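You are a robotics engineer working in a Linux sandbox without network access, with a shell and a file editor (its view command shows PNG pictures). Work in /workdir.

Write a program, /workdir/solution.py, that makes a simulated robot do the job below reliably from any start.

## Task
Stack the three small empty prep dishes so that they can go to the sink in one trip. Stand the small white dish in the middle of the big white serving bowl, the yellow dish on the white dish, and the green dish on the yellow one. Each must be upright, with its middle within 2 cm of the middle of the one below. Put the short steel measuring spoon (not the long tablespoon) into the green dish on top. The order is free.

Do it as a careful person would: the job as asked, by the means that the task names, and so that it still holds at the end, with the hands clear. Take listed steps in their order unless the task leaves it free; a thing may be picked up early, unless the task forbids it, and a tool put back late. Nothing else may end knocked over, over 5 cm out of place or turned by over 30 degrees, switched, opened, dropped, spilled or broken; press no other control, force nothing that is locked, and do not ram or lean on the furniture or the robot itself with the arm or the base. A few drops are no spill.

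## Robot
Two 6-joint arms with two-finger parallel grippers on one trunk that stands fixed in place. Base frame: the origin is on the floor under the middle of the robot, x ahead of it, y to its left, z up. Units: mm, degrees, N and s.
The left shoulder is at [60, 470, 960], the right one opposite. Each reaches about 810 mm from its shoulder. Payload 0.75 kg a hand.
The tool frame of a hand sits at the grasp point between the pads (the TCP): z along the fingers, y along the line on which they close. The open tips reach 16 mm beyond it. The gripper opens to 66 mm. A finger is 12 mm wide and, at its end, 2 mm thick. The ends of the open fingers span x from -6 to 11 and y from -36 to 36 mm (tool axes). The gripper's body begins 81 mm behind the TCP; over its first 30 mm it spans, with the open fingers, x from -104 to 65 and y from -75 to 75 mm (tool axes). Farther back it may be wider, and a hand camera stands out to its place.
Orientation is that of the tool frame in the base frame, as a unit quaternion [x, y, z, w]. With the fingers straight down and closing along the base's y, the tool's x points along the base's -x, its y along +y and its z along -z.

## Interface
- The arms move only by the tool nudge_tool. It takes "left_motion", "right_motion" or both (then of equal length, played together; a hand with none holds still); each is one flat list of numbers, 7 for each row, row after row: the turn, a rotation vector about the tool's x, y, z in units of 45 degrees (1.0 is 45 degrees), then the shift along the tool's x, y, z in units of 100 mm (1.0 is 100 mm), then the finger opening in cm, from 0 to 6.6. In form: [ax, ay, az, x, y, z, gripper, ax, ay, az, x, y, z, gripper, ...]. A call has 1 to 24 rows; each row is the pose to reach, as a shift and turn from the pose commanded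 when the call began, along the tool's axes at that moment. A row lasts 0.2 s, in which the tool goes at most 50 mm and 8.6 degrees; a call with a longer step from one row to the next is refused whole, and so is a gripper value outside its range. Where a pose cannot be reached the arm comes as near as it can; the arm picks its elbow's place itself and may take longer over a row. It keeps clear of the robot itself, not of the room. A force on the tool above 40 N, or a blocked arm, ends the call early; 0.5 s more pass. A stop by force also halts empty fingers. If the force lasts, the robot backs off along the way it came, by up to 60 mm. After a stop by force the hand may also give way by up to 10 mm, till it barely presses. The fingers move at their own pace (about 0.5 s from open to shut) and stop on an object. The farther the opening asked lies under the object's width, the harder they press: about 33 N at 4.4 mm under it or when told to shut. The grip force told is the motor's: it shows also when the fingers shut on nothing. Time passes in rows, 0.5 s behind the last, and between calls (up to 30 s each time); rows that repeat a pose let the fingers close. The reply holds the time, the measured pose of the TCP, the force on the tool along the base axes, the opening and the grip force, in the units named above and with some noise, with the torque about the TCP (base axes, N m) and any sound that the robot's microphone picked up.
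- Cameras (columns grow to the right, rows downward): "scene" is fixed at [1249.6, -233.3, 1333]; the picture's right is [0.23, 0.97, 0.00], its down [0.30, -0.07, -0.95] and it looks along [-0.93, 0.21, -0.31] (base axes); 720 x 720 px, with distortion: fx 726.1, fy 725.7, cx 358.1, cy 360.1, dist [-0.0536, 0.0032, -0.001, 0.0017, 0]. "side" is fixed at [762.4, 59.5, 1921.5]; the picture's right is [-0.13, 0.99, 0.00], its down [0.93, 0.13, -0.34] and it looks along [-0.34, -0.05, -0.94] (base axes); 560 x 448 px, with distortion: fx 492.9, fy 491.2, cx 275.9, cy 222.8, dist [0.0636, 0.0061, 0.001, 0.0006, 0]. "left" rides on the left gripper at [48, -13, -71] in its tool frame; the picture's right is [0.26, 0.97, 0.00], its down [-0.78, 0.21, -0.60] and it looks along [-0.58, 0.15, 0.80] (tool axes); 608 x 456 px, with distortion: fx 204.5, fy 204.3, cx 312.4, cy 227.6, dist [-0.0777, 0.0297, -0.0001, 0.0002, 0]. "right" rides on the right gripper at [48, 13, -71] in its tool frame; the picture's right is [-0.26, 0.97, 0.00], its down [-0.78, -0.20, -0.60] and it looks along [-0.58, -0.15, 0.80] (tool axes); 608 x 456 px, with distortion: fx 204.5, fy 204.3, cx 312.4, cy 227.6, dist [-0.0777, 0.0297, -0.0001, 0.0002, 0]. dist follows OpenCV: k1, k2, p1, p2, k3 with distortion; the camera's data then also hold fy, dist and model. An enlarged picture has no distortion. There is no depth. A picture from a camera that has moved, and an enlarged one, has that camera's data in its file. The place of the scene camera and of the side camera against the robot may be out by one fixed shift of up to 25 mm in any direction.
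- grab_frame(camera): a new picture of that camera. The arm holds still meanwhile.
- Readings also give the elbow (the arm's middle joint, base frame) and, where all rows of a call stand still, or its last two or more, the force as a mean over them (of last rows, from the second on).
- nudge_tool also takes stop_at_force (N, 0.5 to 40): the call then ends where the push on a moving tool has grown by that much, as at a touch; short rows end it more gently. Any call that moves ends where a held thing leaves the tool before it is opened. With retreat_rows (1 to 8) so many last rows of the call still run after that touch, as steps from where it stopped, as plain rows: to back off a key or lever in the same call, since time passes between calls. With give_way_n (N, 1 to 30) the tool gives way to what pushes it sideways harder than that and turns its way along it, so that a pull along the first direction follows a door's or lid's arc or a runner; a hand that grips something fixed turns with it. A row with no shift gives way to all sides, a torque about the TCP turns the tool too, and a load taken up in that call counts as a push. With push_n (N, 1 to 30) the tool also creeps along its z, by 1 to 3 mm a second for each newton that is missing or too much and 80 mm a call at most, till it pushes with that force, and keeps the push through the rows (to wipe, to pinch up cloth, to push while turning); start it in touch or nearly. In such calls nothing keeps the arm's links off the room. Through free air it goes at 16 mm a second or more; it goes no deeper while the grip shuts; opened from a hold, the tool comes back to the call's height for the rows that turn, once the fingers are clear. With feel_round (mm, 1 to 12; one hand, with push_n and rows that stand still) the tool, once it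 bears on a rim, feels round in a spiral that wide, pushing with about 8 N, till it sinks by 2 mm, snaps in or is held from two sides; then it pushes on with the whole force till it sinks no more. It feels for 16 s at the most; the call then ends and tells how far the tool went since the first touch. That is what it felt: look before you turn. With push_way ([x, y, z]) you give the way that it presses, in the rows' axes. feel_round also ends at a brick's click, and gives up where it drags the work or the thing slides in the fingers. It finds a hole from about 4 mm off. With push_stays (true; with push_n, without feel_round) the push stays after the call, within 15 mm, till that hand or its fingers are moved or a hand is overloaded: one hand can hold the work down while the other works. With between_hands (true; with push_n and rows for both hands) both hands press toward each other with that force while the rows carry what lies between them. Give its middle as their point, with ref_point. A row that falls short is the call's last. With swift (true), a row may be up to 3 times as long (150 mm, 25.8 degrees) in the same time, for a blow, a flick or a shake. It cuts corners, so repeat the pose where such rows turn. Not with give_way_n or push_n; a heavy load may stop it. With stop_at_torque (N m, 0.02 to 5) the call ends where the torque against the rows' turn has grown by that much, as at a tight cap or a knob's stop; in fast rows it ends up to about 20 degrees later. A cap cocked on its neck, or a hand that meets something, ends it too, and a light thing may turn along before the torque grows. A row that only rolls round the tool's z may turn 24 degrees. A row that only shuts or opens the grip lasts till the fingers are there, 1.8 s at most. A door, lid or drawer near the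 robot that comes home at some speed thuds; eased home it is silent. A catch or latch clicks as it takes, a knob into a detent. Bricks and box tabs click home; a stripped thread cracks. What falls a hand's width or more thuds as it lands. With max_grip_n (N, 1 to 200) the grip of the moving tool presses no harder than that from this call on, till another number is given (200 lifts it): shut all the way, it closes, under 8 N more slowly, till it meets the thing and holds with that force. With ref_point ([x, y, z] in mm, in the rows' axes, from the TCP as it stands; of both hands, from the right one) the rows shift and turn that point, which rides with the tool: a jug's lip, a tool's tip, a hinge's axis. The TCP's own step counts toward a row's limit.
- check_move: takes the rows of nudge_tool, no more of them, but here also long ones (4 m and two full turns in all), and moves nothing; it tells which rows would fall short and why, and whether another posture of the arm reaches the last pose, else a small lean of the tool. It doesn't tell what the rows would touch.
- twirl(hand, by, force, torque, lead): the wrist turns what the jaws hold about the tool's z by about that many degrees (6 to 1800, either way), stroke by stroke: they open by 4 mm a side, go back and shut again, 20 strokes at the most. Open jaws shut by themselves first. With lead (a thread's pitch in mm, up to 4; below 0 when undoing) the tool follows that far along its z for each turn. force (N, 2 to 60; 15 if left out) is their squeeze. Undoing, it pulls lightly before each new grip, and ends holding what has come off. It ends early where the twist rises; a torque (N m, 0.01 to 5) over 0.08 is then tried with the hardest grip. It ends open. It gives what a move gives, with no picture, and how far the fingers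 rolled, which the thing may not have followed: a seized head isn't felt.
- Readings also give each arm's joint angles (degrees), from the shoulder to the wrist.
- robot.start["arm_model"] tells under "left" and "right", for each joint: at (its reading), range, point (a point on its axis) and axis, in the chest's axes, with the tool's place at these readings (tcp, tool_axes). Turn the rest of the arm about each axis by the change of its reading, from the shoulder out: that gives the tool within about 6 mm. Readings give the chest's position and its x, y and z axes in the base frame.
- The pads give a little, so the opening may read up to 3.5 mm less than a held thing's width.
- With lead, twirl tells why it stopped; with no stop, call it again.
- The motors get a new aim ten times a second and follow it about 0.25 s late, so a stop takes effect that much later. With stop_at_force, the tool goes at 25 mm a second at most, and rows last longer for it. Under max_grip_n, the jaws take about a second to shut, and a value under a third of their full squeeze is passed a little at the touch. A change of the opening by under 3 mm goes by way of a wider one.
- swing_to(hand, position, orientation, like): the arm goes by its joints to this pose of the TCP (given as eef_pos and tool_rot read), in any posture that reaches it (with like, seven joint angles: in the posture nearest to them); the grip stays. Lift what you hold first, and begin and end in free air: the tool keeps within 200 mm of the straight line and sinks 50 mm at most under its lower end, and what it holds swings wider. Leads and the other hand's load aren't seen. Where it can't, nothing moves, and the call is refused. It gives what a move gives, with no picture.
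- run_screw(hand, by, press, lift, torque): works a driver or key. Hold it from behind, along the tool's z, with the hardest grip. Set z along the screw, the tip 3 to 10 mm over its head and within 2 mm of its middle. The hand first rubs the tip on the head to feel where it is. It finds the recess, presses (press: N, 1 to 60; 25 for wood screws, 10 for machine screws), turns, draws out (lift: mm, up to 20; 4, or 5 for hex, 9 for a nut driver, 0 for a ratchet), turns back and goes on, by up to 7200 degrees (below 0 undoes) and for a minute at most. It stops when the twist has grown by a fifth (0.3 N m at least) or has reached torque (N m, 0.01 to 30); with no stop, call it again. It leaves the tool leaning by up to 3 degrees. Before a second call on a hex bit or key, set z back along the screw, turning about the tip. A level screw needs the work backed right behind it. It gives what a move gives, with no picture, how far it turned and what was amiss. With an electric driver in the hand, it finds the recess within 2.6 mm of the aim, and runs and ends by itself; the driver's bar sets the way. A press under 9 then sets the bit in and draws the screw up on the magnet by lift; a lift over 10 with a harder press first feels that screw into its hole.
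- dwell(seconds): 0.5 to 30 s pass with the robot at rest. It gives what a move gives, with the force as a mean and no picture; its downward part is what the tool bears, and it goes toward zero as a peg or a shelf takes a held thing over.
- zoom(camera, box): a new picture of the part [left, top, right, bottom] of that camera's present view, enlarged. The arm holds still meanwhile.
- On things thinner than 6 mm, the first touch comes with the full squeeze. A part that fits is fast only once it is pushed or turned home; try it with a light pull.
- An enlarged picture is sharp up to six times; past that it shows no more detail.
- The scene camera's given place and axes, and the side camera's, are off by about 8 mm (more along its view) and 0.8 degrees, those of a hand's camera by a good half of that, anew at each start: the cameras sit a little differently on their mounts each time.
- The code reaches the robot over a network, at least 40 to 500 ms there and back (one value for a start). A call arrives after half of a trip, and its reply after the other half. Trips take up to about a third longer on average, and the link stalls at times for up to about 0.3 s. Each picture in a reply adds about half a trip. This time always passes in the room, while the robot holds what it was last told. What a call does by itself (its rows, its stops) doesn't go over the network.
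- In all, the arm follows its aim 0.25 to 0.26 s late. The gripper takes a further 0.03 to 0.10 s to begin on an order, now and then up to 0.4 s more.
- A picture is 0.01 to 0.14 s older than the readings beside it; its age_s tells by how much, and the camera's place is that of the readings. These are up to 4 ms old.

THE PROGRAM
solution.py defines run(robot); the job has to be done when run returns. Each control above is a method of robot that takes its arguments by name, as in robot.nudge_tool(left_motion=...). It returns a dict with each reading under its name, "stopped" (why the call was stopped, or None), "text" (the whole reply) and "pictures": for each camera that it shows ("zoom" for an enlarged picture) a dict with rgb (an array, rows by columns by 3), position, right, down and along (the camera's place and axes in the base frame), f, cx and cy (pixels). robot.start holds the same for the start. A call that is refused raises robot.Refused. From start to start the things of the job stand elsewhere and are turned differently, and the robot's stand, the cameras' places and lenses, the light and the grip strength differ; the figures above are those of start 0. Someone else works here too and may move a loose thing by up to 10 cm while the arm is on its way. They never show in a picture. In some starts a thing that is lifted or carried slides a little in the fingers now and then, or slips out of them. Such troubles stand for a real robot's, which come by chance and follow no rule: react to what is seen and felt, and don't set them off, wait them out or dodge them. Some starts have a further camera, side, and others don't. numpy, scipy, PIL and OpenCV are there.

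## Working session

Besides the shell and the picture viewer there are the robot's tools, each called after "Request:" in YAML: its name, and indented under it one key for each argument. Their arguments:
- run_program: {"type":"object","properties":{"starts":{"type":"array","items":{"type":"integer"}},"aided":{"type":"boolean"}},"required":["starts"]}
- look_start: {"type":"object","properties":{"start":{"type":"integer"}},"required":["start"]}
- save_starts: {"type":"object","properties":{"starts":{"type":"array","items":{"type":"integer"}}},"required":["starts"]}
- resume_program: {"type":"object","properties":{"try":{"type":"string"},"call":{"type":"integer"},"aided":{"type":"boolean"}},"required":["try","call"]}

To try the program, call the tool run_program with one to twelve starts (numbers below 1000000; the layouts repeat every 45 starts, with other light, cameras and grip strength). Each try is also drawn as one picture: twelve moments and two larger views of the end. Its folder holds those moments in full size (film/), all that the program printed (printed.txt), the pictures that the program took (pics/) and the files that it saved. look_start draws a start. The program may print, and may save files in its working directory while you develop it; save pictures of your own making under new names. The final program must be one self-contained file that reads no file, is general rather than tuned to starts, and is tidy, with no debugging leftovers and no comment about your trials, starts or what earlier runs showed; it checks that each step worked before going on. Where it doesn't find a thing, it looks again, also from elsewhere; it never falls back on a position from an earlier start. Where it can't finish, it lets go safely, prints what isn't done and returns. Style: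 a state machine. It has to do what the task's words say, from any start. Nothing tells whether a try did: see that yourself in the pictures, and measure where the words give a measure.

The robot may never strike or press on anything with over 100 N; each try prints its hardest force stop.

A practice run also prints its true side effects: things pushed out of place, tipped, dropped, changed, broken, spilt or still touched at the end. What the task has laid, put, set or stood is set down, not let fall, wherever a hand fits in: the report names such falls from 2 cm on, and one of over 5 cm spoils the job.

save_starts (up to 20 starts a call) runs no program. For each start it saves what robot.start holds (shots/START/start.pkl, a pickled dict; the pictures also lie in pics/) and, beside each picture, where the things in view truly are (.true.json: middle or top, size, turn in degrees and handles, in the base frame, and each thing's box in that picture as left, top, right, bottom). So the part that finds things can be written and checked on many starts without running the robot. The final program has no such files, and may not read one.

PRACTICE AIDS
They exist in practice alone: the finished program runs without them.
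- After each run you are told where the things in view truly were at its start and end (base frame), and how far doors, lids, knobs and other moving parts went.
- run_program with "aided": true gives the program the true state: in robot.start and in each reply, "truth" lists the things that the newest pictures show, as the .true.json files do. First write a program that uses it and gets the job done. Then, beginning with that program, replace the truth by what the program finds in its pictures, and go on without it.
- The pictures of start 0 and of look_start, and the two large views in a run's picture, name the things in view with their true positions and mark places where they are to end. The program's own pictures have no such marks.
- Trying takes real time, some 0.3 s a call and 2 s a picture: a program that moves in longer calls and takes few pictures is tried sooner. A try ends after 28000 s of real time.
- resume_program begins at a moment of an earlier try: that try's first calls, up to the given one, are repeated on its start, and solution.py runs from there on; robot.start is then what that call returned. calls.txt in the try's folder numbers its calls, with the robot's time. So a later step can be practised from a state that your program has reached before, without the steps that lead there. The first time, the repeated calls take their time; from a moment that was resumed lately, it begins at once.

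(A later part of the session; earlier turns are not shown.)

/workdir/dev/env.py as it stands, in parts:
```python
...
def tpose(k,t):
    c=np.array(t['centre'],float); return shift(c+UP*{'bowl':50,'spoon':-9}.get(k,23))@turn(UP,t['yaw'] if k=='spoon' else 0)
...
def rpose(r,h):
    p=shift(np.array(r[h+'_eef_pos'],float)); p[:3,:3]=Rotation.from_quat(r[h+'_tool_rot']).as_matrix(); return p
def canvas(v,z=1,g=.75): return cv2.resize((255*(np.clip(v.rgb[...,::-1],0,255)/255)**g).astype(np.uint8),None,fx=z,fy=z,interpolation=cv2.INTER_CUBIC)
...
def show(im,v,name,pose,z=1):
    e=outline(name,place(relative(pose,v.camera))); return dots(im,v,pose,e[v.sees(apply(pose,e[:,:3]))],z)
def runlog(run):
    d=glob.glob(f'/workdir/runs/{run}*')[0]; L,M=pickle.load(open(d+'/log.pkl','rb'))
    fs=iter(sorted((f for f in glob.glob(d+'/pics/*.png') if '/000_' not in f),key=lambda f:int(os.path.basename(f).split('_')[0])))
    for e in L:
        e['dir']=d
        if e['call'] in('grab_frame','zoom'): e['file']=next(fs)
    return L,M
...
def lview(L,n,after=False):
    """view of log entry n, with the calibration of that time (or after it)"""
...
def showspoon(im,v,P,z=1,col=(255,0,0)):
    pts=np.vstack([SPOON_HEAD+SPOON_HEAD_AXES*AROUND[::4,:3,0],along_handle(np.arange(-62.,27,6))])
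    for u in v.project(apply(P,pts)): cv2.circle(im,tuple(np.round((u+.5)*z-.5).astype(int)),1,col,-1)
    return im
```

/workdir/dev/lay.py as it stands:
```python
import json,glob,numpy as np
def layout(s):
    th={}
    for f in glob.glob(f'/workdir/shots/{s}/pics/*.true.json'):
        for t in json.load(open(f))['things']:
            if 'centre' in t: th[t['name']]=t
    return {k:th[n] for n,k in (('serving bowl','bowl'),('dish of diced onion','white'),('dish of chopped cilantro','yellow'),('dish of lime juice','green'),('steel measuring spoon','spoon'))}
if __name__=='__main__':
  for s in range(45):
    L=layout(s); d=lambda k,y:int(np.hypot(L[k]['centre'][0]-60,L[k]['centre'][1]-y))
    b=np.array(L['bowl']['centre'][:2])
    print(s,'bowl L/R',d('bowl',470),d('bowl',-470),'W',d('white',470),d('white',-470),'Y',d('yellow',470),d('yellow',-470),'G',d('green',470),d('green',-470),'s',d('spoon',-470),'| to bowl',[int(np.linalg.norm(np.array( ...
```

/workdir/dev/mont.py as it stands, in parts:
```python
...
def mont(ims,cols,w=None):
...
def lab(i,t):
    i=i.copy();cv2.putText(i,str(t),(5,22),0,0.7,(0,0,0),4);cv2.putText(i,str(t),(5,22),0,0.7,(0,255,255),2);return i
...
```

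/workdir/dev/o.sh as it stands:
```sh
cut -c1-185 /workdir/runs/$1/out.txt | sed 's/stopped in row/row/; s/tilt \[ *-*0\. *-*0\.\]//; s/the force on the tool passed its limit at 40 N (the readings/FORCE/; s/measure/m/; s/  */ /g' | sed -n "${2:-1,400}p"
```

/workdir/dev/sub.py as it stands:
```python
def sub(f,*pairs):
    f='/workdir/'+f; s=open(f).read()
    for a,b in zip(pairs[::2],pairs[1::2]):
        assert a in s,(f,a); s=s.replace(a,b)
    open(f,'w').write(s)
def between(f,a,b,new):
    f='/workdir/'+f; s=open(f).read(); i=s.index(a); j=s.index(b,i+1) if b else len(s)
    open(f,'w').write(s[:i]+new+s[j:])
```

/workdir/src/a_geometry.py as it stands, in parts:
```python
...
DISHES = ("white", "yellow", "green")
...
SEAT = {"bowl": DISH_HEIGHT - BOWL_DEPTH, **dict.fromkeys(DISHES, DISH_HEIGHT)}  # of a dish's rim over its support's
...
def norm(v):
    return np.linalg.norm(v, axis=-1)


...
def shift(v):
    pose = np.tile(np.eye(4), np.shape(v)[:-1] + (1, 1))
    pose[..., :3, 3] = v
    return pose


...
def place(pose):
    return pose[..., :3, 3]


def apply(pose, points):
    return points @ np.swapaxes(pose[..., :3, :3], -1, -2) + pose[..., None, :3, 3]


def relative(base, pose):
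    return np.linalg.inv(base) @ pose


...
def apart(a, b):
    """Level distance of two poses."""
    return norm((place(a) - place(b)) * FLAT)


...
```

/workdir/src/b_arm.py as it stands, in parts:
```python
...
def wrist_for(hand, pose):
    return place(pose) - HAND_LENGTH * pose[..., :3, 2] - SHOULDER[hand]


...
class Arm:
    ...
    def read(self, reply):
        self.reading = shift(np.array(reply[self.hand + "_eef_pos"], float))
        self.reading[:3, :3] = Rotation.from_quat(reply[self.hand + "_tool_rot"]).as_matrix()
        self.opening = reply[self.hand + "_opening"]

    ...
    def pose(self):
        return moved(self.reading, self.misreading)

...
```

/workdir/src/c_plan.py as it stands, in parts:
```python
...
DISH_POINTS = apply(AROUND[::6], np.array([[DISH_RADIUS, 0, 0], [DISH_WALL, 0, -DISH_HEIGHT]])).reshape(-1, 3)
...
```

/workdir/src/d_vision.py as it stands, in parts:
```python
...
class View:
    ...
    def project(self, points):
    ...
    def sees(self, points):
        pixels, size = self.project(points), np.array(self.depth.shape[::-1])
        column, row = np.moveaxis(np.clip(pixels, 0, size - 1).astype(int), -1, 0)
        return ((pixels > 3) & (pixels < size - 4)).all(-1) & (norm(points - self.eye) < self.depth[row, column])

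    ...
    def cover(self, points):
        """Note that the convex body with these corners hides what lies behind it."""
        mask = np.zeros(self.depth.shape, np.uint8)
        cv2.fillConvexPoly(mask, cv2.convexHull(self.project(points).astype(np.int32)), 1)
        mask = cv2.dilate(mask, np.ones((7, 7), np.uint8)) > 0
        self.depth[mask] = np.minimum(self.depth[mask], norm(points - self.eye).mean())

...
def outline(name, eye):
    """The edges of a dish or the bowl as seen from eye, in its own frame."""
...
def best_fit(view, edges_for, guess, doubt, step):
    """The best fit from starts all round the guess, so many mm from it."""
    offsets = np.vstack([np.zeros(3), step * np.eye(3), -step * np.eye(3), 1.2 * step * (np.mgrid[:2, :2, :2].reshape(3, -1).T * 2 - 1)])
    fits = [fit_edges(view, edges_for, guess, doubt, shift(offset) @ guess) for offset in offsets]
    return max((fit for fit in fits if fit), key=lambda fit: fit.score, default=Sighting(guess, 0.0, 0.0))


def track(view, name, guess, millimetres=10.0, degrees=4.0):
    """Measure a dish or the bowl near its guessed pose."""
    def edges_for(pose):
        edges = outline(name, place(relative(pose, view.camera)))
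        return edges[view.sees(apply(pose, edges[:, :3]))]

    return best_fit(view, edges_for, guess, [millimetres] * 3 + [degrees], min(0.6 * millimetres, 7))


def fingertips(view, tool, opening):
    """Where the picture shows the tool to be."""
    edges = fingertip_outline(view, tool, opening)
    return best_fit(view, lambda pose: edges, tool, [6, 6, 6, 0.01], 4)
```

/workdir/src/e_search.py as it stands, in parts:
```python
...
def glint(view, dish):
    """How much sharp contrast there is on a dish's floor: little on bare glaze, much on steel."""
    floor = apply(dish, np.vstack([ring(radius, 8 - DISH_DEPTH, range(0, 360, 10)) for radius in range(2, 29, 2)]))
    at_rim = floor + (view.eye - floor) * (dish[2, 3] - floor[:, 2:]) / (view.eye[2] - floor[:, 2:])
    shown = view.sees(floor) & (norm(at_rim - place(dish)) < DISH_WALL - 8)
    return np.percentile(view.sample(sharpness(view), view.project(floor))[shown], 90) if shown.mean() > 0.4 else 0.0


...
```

```bash
cd /workdir; export OMP_NUM_THREADS=1; cat > /tmp/c.py <<'E'
exec(open('/workdir/dev/env.py').read())
R=[]
for run in ('013_start90','013_start91','013_start112','014_start24','014_start34','014_start36','014_start8','011_start0','011_start10','011_start32'):
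    L,M=runlog(run); last=None
    for m in M:
        e=L[m['n']-1]; P=rpose(e['r'],m['h']); err=place(P)-place(m['want']); w=norm(wrist_for(m['h'],m['want'])); d=norm(place(m['p0'])-place(m['want']))
        if not m['touch']: R.append((w,d,*err,m['state']=='SET_DOWN'))
        if abs(err[2])>9 and not m['touch'] and m['state'] in('SET_DOWN','APPROACH','GRASP'): print(run,m['n'],m['state'],m['h'],'w%.0f d%.0f'%(w,d),err,'slack',np.degrees(m['model'][7:9]))
R=np.array(R)
for lo,hi in((0,556),(556,580),(580,620)):
  for a,b in ((0,15),(15,50),(50,999)):
    m=(R[:,0]>=lo)&(R[:,0]<hi)&(R[:,1]>=a)&(R[:,1]<b)
    print(lo,a,m.sum(),'xy',np.percentile(norm(R[m,2:4]),[50,90,100]),'z',np.percentile(R[m,4],[0,10,50,90,100]))
L,M=runlog('013_start112')
for m in M:
    if m['n'] in (84,85): print(m['n'],place(m['want']),place(m['pose']),place(m['cmd']),np.degrees(m['path'][-14:,1:3]).T,m['model'][:3],np.degrees(m['model'][3:]))
E
python /tmp/c.py
```

```text
013_start90 25 SET_DOWN left w563 d93 [ -1.4   3.3 -10.9] slack [1.1 0.7]
013_start90 49 GRASP left w592 d28 [  0.9   0.3 -11.1] slack [1.3 0.4]
013_start90 86 SET_DOWN right w575 d3 [  0.6   1.8 -12.8] slack [1.5 0.5]
013_start90 126 SET_DOWN right w555 d143 [  5.   -0.1 -11.9] slack [1.2 0.4]
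013_start112 50 GRASP left w496 d34 [-0.9 -0.8 -9.3] slack [1.5 0.5]
013_start112 55 SET_DOWN left w591 d193 [ 1.3  2.9 -9.7] slack [1.4 0.5]
013_start112 56 SET_DOWN left w591 d32 [ -2.7  -1.1 -10.1] slack [1.3 0.5]
013_start112 85 SET_DOWN right w594 d165 [  4.1   0.7 -19.3] slack [1.3 0.5]
013_start112 86 SET_DOWN right w594 d21 [ -1.    2.9 -14.2] slack [1.3 0.4]
013_start112 115 APPROACH left w570 d523 [  1.2  -2.7 -15.3] slack [0.9 0.3]
013_start112 117 APPROACH left w570 d18 [  2.8  -2.8 -14.7] slack [0.9 0.4]
013_start112 125 GRASP left w567 d36 [ 1.4 -1.8 -9.2] slack [1.4 0.3]
013_start112 131 SET_DOWN left w594 d15 [-0.5 -0.8 -9.1] slack [1.3 0.4]
013_start112 133 SET_DOWN left w594 d10 [  0.4  -0.3 -11.1] slack [1.3 0.4]
013_start112 134 SET_DOWN left w594 d21 [-1.   1.  18.3] slack [0.8 0.3]
013_start112 179 SET_DOWN right w541 d32 [  3.9   1.6 -17.8] slack [0.9 0.2]
014_start24 82 GRASP right w555 d30 [ -0.8  -1.2 -14. ] slack [1.3 0.4]
011_start0 80 GRASP right w506 d25 [  0.5   0.9 -11.5] slack [1.4 0.5]
011_start10 47 APPROACH right w577 d18 [-0.9 -0.4 -9.8] slack [1.4 0.4]
011_start10 77 APPROACH left w594 d2 [-1.6 -0.2 -9.4] slack [1.  0.3]
011_start10 116 GRASP left w594 d29 [  1.4  -0.  -11.6] slack [1.3 0.2]
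011_start10 272 GRASP right w555 d20 [ -0.5   0.4 -12.1] slack [1.2 0.5]
011_start32 16 APPROACH right w594 d599 [  1.3   3.1 -11.3] slack [1.  0.6]
011_start32 52 APPROACH right w594 d573 [  4.3   2.2 -11.9] slack [1.  0.4]
011_start32 62 GRASP right w594 d30 [ -0.4  -0.3 -16.4] slack [1.3 0.1]
0 0 107 xy [0.9 1.9 3.8] z [-5.4 -2.9 -0.4  2.1  4.4]
0 15 175 xy [1.  2.  4.2] z [-17.8  -5.4  -0.2   2.7   6.9]
0 50 334 xy [2.  4.2 7.5] z [-11.9  -4.1  -0.    5.3  15.8]
556 0 62 xy [1.  1.9 2.6] z [-12.8  -6.2  -1.5   1.7   6.2]
556 15 45 xy [1.4 3.4 4.3] z [-14.7  -7.1  -0.3   4.8   6.6]
556 50 113 xy [ 2.1 12.4 26.3] z [-15.5  -7.6  -1.    3.7   8.6]
580 0 55 xy [1.  2.2 2.8] z [-11.1  -6.8  -1.1   1.8   6.1]
580 15 38 xy [1.5 3.3 4.5] z [-16.4 -10.4  -0.5   6.1  18.3]
580 50 36 xy [2.1 4.3 4.9] z [-19.6 -10.5  -1.2   4.6   6.2]
85 [ 594.3  -16.  1077.3] [ 598.4  -15.3 1057. ] [ 598.9  -14.5 1056.2] [[29.8 30.  30.  30.  30.  30.  30.  30.  32.3 34.6 36.9 39.2 41.6 43.9]
 [58.6 58.6 54.5 50.5 46.4 42.3 38.2 34.1 34.1 34.1 34.1 34.1 34.1 34.1]] [-3.2  0.2 14.3] [ 1.1 -1.   0.   0.1  1.3  0.5  0.2  0.2  0.1]
```

```bash
cd /workdir; export OMP_NUM_THREADS=1; cat > /tmp/c.py <<'E'
exec(open('/workdir/dev/env.py').read())
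ims=[]
L,M=runlog('013_start112')
for n in (148,183,185,188):
    v=lview(L,n,True); P=L[n]['things']['green']; g=glint(v,P); u=v.project(place(P)[None])[0].astype(int); im=canvas(v)
    ims.append(lab(cv2.resize(cv2.copyMakeBorder(im,100,100,100,100,0)[u[1]+25:u[1]+175,u[0]:u[0]+200],(608,456),interpolation=cv2.INTER_CUBIC),'%d %.3f'%(n,g)))
for n in (170,174):
    v=lview(L,n); im=canvas(v); show(im,v,'green',L[n-1]['things']['green']); showspoon(im,v,L[n]['things']['spoon']); ims.append(lab(im,n))
L,M=runlog('013_start90')
ns=[e['n'] for e in L if e['call']=='grab_frame'][-3:]
for n in ns:
    v=lview(L,n); im=canvas(v); show(im,v,'green',L[n-1]['things']['green']); showspoon(im,v,L[n]['things']['spoon']); ims.append(lab(im,'%d %.3f'%(n,glint(v,L[n]['things']['green']))))
cv2.imwrite('/tmp/a.png',mont(ims,3))
E
python /tmp/c.py; sh dev/o.sh 013_start90 | tail -22
```

```text
106 m spoon q0.68 s0.68 err [-5.7 2.4 0. ] tilt (-176, 0, 178.0, 0) [-1.6 2.8 1.4]
108 m spoon MISS 
108 t191 APPROACH spoon right -> LOCATE open 30.0 [451.0, -374.0, 919.0] tilt 0
112 find spoon q0.68 s0.68 err [-3.9 -0.2 0. ] tilt (-178, 0, 177.0, 0) [-1.6 2.8 1.4]
112 t197 LOCATE spoon right -> PLAN open 66.1 [451.0, -374.0, 919.0] tilt 0
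112 t197 PLAN spoon right -> APPROACH open 66.1 [451.0, -374.0, 919.0] tilt 0 tilt 10 tip [-27.7 -0. 0.9] stop None
115 m spoon q0.59 s0.59 err [-5. 2.2 0. ] tilt (-179, 0, 177.0, 0) [-1.6 2.8 1.4]
117 m spoon q0.48 s0.48 err [-4. 1.3 0. ] tilt (-178, 0, 177.0, 0) [-1.6 2.8 1.4]
119 TEXT row 9 (right hand): the force on the tool changed by as much as was asked; the [475.4, -370.8, 927.9] [-6.3, -2.0, -3.6] []
119 t209 APPROACH spoon right -> GRASP open 30.0 [451.0, -374.0, 919.0] tilt 0
122 held True open 8.1 tip [-27.7 -0. 0.9] tilt 10 err [-5.9 -1.5 -0.9] [1. 0.8] 0
122 t212 GRASP spoon right -> CARRY open 8.1 [453.0, -372.0, 946.0] tilt 0
125 held True open 7.6 tip [-27.7 -0. 0.9] tilt 10 err [ 1.4 3.1 -5.3] [-22.3 -31.3] 43
125 m bowl q0.82 s0.68 err [ 0.3 3.8 -0. ] [-1.5 2.8 1.9]
125 t220 CARRY spoon right -> SET_DOWN open 7.6 [329.0, -68.0, 1143.0] tilt 43
128 held True open 7.6 tip [-27.7 -0. 0.9] tilt 10 err [ 0.1 4.1 -6. ] [-21.8 -32.1] 45
128 m green q0.64 s0.47 err [-1.1 1.5 -1.1] [-1.5 2.8 1.9]
136 t236 SET_DOWN spoon right -> INSPECT open 21.6 [484.0, -11.0, 1046.0] tilt 22
138 m bowl q0.93 s0.79 err [-1.3 2.2 -0.1] [-1.1 2.8 1.8]
138 m green q0.72 s0.65 err [-2. 0.9 -0.7] [-1.1 2.8 1.8]
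138 t240 INSPECT None right -> FINISH open 66.1 
139 t245 FINISH None right -> None open 66.1 
```

View /tmp/a.png

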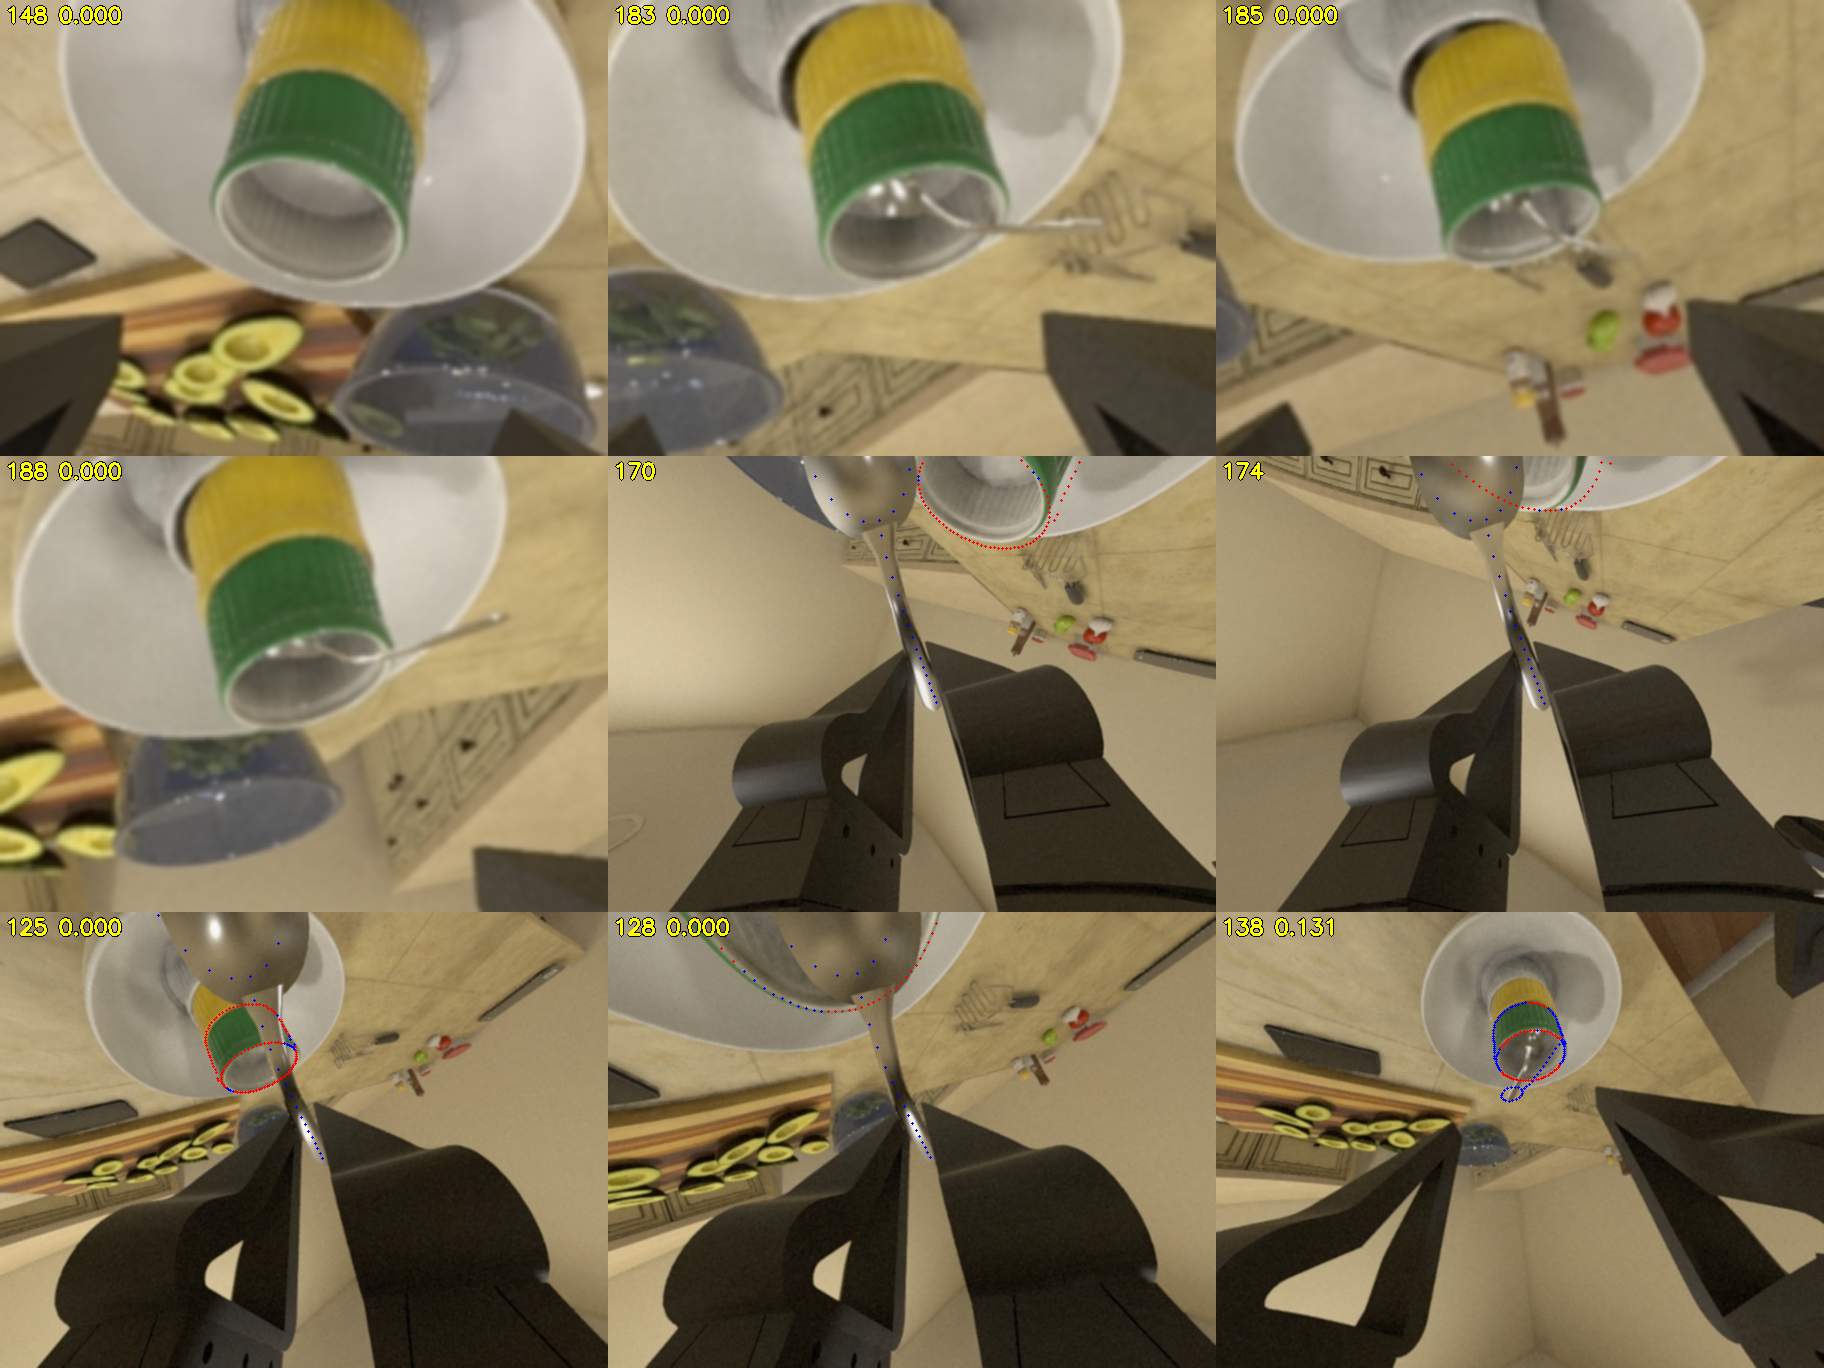

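```bash
cd /workdir; export OMP_NUM_THREADS=1; cat > /tmp/e.py <<'E'
exec(open('/workdir/dev/sub.py').read())
between('src/d_vision.py','def track(view','def fingertips(','''def track(view, name, guess, millimetres=10.0, degrees=4.0, bowl=None):
    """Measure a dish or the bowl near its guessed pose; a dish in the bowl also by the bowl, which is so far from it."""
    def edges_for(pose):
        eye = place(relative(pose, view.camera))
        edges = outline(name, eye)
        if bowl is not None:
            edges = np.vstack([edges, outline("bowl", eye - bowl) + np.r_[bowl, np.zeros(10)]])
        return edges[view.sees(apply(pose, edges[:, :3]))]

    return best_fit(view, edges_for, guess, [millimetres] * 3 + [degrees], min(0.6 * millimetres, 7))


''')
E
python /tmp/e.py; cat > /tmp/c.py <<'E'
exec(open('/workdir/dev/env.py').read())
SUP=dict(zip(DISHES+('spoon',),('bowl',)+DISHES))
rng=np.random.default_rng(0); out=[]
for d in sorted(glob.glob('runs/01[134]_*')):
    run=d[5:]; L,M=runlog(run+'') if run!='011_start1' else None
    for i,e in enumerate(L[:-1]):
        if e['call']=='grab_frame' and e['state'] in('SET_DOWN','CARRY') and e['holding'] and e['name'] in DISHES:
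            k=e['name']; s=SUP[k]; T=e['T']
            if any(x not in T for x in(k,s,'bowl')): continue
            tp={x:tpose(x,T[x]) for x in (k,s,'bowl')}
            if apart(tp[k],tp[s])>45 or apart(tp[s],tp['bowl'])>25: continue
            v=lview(L,e['n']); held=track(v,k,v.tool@np.linalg.inv(L[i+1]['grip']),6,6); v.cover(apply(held.pose,DISH_POINTS))
            eh=place(held.pose)-place(tp[k]); h=tp[k][2,3]-tp[s][2,3]-SEAT[s]
            g=shift(place(tp[s])+eh+[5,-4,2]); r=[]
            for kw in ({},) if s=='bowl' else ({},dict(bowl=place(tp['bowl'])-place(tp[s]))):
                t=track(v,s,g,6,1.5,**kw); r.append('q%.2f %s sd %s'%(t.quality,place(t.pose)-place(tp[s])-eh,np.sqrt(np.diag(t.doubt))[:3] if t.doubt is not None else ''))
            print(run[2:].replace('_start',':'),e['n'],k[0],'h%.0f'%h,' | '.join(r))
E
python /tmp/c.py 2>&1 | sort -k3,3 -s | sed 's/  */ /g'
```

```text
1:0 86 g h21 q0.72 [ 0.9 -0.3 -1.6] sd [1.9 0.5 3.6] | q0.70 [ 1.8 -0. -2.9] sd [0.7 0.2 1.6]
1:10 278 g h21 q0.79 [-0.3 0.4 0.4] sd [0.2 0.1 0.8] | q0.82 [-0.2 0.4 0.1] sd [0.2 0.1 0.3]
1:32 93 g h17 q0.90 [-1. 0. 0.3] sd [0.6 0.3 2.2] | q0.87 [-0.8 0. -0.3] sd [0.2 0.3 0.3]
1:6 107 g h19 q0.70 [-0.7 -0.7 1.8] sd [0.4 0.3 1.4] | q0.62 [-0.2 -0.2 -0.1] sd [0.2 0.2 0.4]
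3:112 87 g h7 q0.87 [8.8 3.4 4.3] sd [2.7 1. 2.1] | q0.87 [11.1 4.3 2.7] sd [0.3 0.3 0.5]
3:112 97 g h14 q0.85 [ 6.1 3. -0.9] sd [3.3 1.2 2.8] | q0.74 [ 6.9 3.3 -1.2] sd [2.6 1. 2.3]
3:112 132 g h13 q0.83 [ 0.6 -0.3 -0.6] sd [0.6 0.5 1.1] | q0.80 [ 0.6 -0.3 -0.7] sd [0.2 0.2 0.3]
3:90 87 g h11 q0.62 [-0.4 -1.5 2.5] sd [1. 1. 2.5] | q0.78 [-0.4 -1. -0.2] sd [0.5 0.4 0.3]
3:91 95 g h18 q0.76 [ 3.6 -2.6 1.9] sd [2.4 1.3 5.4] | q0.74 [ 5.4 -2.9 -1.4] sd [1.1 0.6 0.6]
4:24 91 g h16 q0.76 [-0.2 0.1 0.8] sd [0.4 0.4 1.3] | q0.75 [ 0.2 0.5 -0. ] sd [0.3 0.2 0.3]
4:34 105 g h27 q0.81 [-0. 0.6 0.4] sd [0.6 0.3 1.3] | q0.82 [0.1 0.8 0.1] sd [0.2 0.2 0.3]
4:36 94 g h27 q0.77 [ 0.8 -0.4 1.2] sd [0.3 0.5 1.3] | q0.74 [ 1.1 -0. 0.2] sd [0.2 0.2 0.3]
4:8 105 g h23 q0.66 [ 1.6 -0.3 2.2] sd [1.8 1.3 5.3] | q0.74 [ 2.4 0.4 -2.4] sd [1.1 1.1 1.5]
1:0 26 w h15 q0.71 [ 4.4 -3.6 -0.3] sd [5.9 5.5 0.6]
1:10 61 w h14 q0.00 [ 5. -4. 2.] sd 
1:22 34 w h16 q0.00 [ 5. -4. 2.] sd 
1:22 51 w h21 q0.00 [ 5. -4. 2.] sd 
1:32 32 w h24 q0.77 [ 4.3 -3.5 -0.3] sd [4.4 5.7 0.6]
1:6 42 w h21 q0.16 [ 5. -4. 3.5] sd [6. 6. 0.5]
3:112 28 w h15 q0.72 [ 4.3 -3.2 -0.5] sd [5.6 5.3 0.4]
3:90 26 w h6 q0.77 [ 2.6 -0.9 -0.4] sd [5. 4.2 0.7]
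3:91 31 w h21 q0.00 [ 5. -4. 2.] sd 
4:24 25 w h11 q0.69 [ 3.9 -1.6 -1.4] sd [5.5 4.5 0.8]
4:34 34 w h19 q0.00 [ 5. -4. 2.] sd 
4:36 25 w h17 q0.00 [ 5. -4. 2.] sd 
4:8 26 w h21 q0.00 [ 5. -4. 2.] sd 
1:0 60 y h29 q0.50 [ 1.8 -1.2 -2. ] sd [2.5 2.7 4.2] | q0.65 [0.7 0.1 0.1] sd [0.6 0.5 0.3]
1:10 138 y h19 q0.39 [ 7.4 -8.2 5.1] sd [3.5 1.5 4.1] | q0.54 [ 3.3 -0.9 -0.4] sd [2. 0.6 1.6]
1:10 161 y h19 q0.29 [ 4.2 -1.2 0.3] sd [4.1 1.5 4.6] | q0.53 [ 3. -0.8 -0.4] sd [2. 0.6 1.4]
1:10 185 y h23 q0.31 [ 3.7 -0.8 -0.2] sd [4. 1.4 4.6] | q0.53 [ 2.5 -0.4 -0.7] sd [1.5 0.5 1.5]
1:10 211 y h25 q0.45 [-0.7 0.2 -4.3] sd [4. 1.3 4.5] | q0.52 [ 3.2 -1. -0.9] sd [1.8 0.5 1.5]
1:10 230 y h28 q0.28 [ 2.3 -6.5 0.2] sd [4.6 1.9 4.5] | q0.50 [-0.6 -5. 2.1] sd [3.1 1.2 2. ]
1:10 251 y h24 q0.36 [ 3.7 -1. -0.3] sd [3.9 1.5 4.5] | q0.52 [ 3.7 -1. -0.3] sd [1.6 0.5 1.5]
1:32 68 y h25 q0.52 [-0.2 0.5 0.7] sd [0.5 0.2 1.2] | q0.60 [-0.1 0.4 0.3] sd [0.2 0.2 0.2]
1:6 70 y h23 q0.90 [ 3. -0.4 0.7] sd [2.9 1.6 5.1] | q0.67 [ 3.5 -0.4 0.7] sd [0.8 0.3 0.4]
1:6 79 y h22 q0.00 [ 5. -4. 2.] sd | q0.66 [ 2.1 -0.8 0.4] sd [0.7 0.3 0.5]
3:112 57 y h14 q0.54 [ 1.9 0.1 -3.4] sd [1.4 1.3 2.9] | q0.62 [ 1.8 0.5 -0.7] sd [0.6 0.3 0.3]
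3:90 57 y h22 q0.42 [-0. 1.1 1.7] sd [0.3 0.6 1.2] | q0.54 [-0. 1.2 0.2] sd [0.2 0.3 0.3]
3:91 67 y h21 q0.00 [ 5. -4. 2.] sd | q0.83 [-0.3 0.4 -0.8] sd [1.1 0.4 0.3]
4:24 58 y h27 q0.94 [-0.9 2.3 1.3] sd [1.1 1.2 4.4] | q0.86 [-0.6 1.7 -1.2] sd [0.6 0.4 0.4]
4:34 76 y h22 q0.72 [-1.8 0.7 2.7] sd [1. 0.8 3.2] | q0.73 [-1.2 0.3 -0.8] sd [0.5 0.4 0.3]
4:36 56 y h26 q0.58 [-1.3 1.2 1.7] sd [0.4 0.4 1.3] | q0.59 [-0.7 0.8 -0.5] sd [0.2 0.2 0.3]
4:8 75 y h26 q0.54 [0.8 1.3 1.2] sd [1.7 0.9 4.9] | q0.59 [ 0.6 0.7 -0.2] sd [0.6 0.3 0.3]
```

```bash
cd /workdir; export OMP_NUM_THREADS=1; cat > /tmp/c.py <<'E'
exec(open('/workdir/dev/env.py').read())
SUP=dict(zip(DISHES+('spoon',),('bowl',)+DISHES)); ims=[]
for run,n in (('013_start91',95),('011_start6',70),('011_start10',138)):
    L,M=runlog(run); i=n-1; e=L[i]; k=e['name']; s=SUP[k]; T=e['T']; tp={x:tpose(x,T[x]) for x in (k,s,'bowl')}
    v=lview(L,n); held=track(v,k,v.tool@np.linalg.inv(L[i+1]['grip']),6,6); im0=canvas(v,1.5); show(im0,v,k,held.pose,1.5); v.cover(apply(held.pose,DISH_POINTS))
    eh=place(held.pose)-place(tp[k]); b=place(tp['bowl'])-place(tp[s]); print(np.degrees(held.pose[:2,2]),T[k]['tilt'])
    for dg in ([0,0,0],[5,-4,2]):
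        t=track(v,s,shift(place(tp[s])+eh+dg),6,1.5,bowl=b); im=im0.copy(); show(im,v,s,t.pose,1.5); show(im,v,'bowl',t.pose@shift(b),1.5)
        print(run,dg,t.quality,t.score,place(t.pose)-place(tp[s])-eh,np.degrees(t.pose[:2,2])); ims.append(im[:420])
cv2.imwrite('/tmp/a.png',mont(ims,2))
E
python /tmp/c.py
```

```text
[0.2 0.6] 0
013_start91 [0, 0, 0] 0.7863603277041596 0.5660260392483099 [-0.8 -0.2 -0.3] [-0.3  0.2]
013_start91 [5, -4, 2] 0.7441875428385597 0.5346442494609744 [ 5.4 -2.9 -1.4] [ 0.3 -1.6]
[-0.1  0.1] 2
011_start6 [0, 0, 0] 0.7213325786694283 0.5028586279223454 [ 2.3 -0.7  0.2] [-1.1 -0.3]
011_start6 [5, -4, 2] 0.6691214875196863 0.4679035452591656 [ 3.5 -0.4  0.7] [-0.3  0.3]
[-0.2  0.4] 1
011_start10 [0, 0, 0] 0.5494325985326244 0.3823999904389225 [ 2.  -0.6 -0.4] [0.5 0.1]
011_start10 [5, -4, 2] 0.5353413824204349 0.3721637769802323 [ 3.3 -0.9 -0.4] [0.5 0.2]
```

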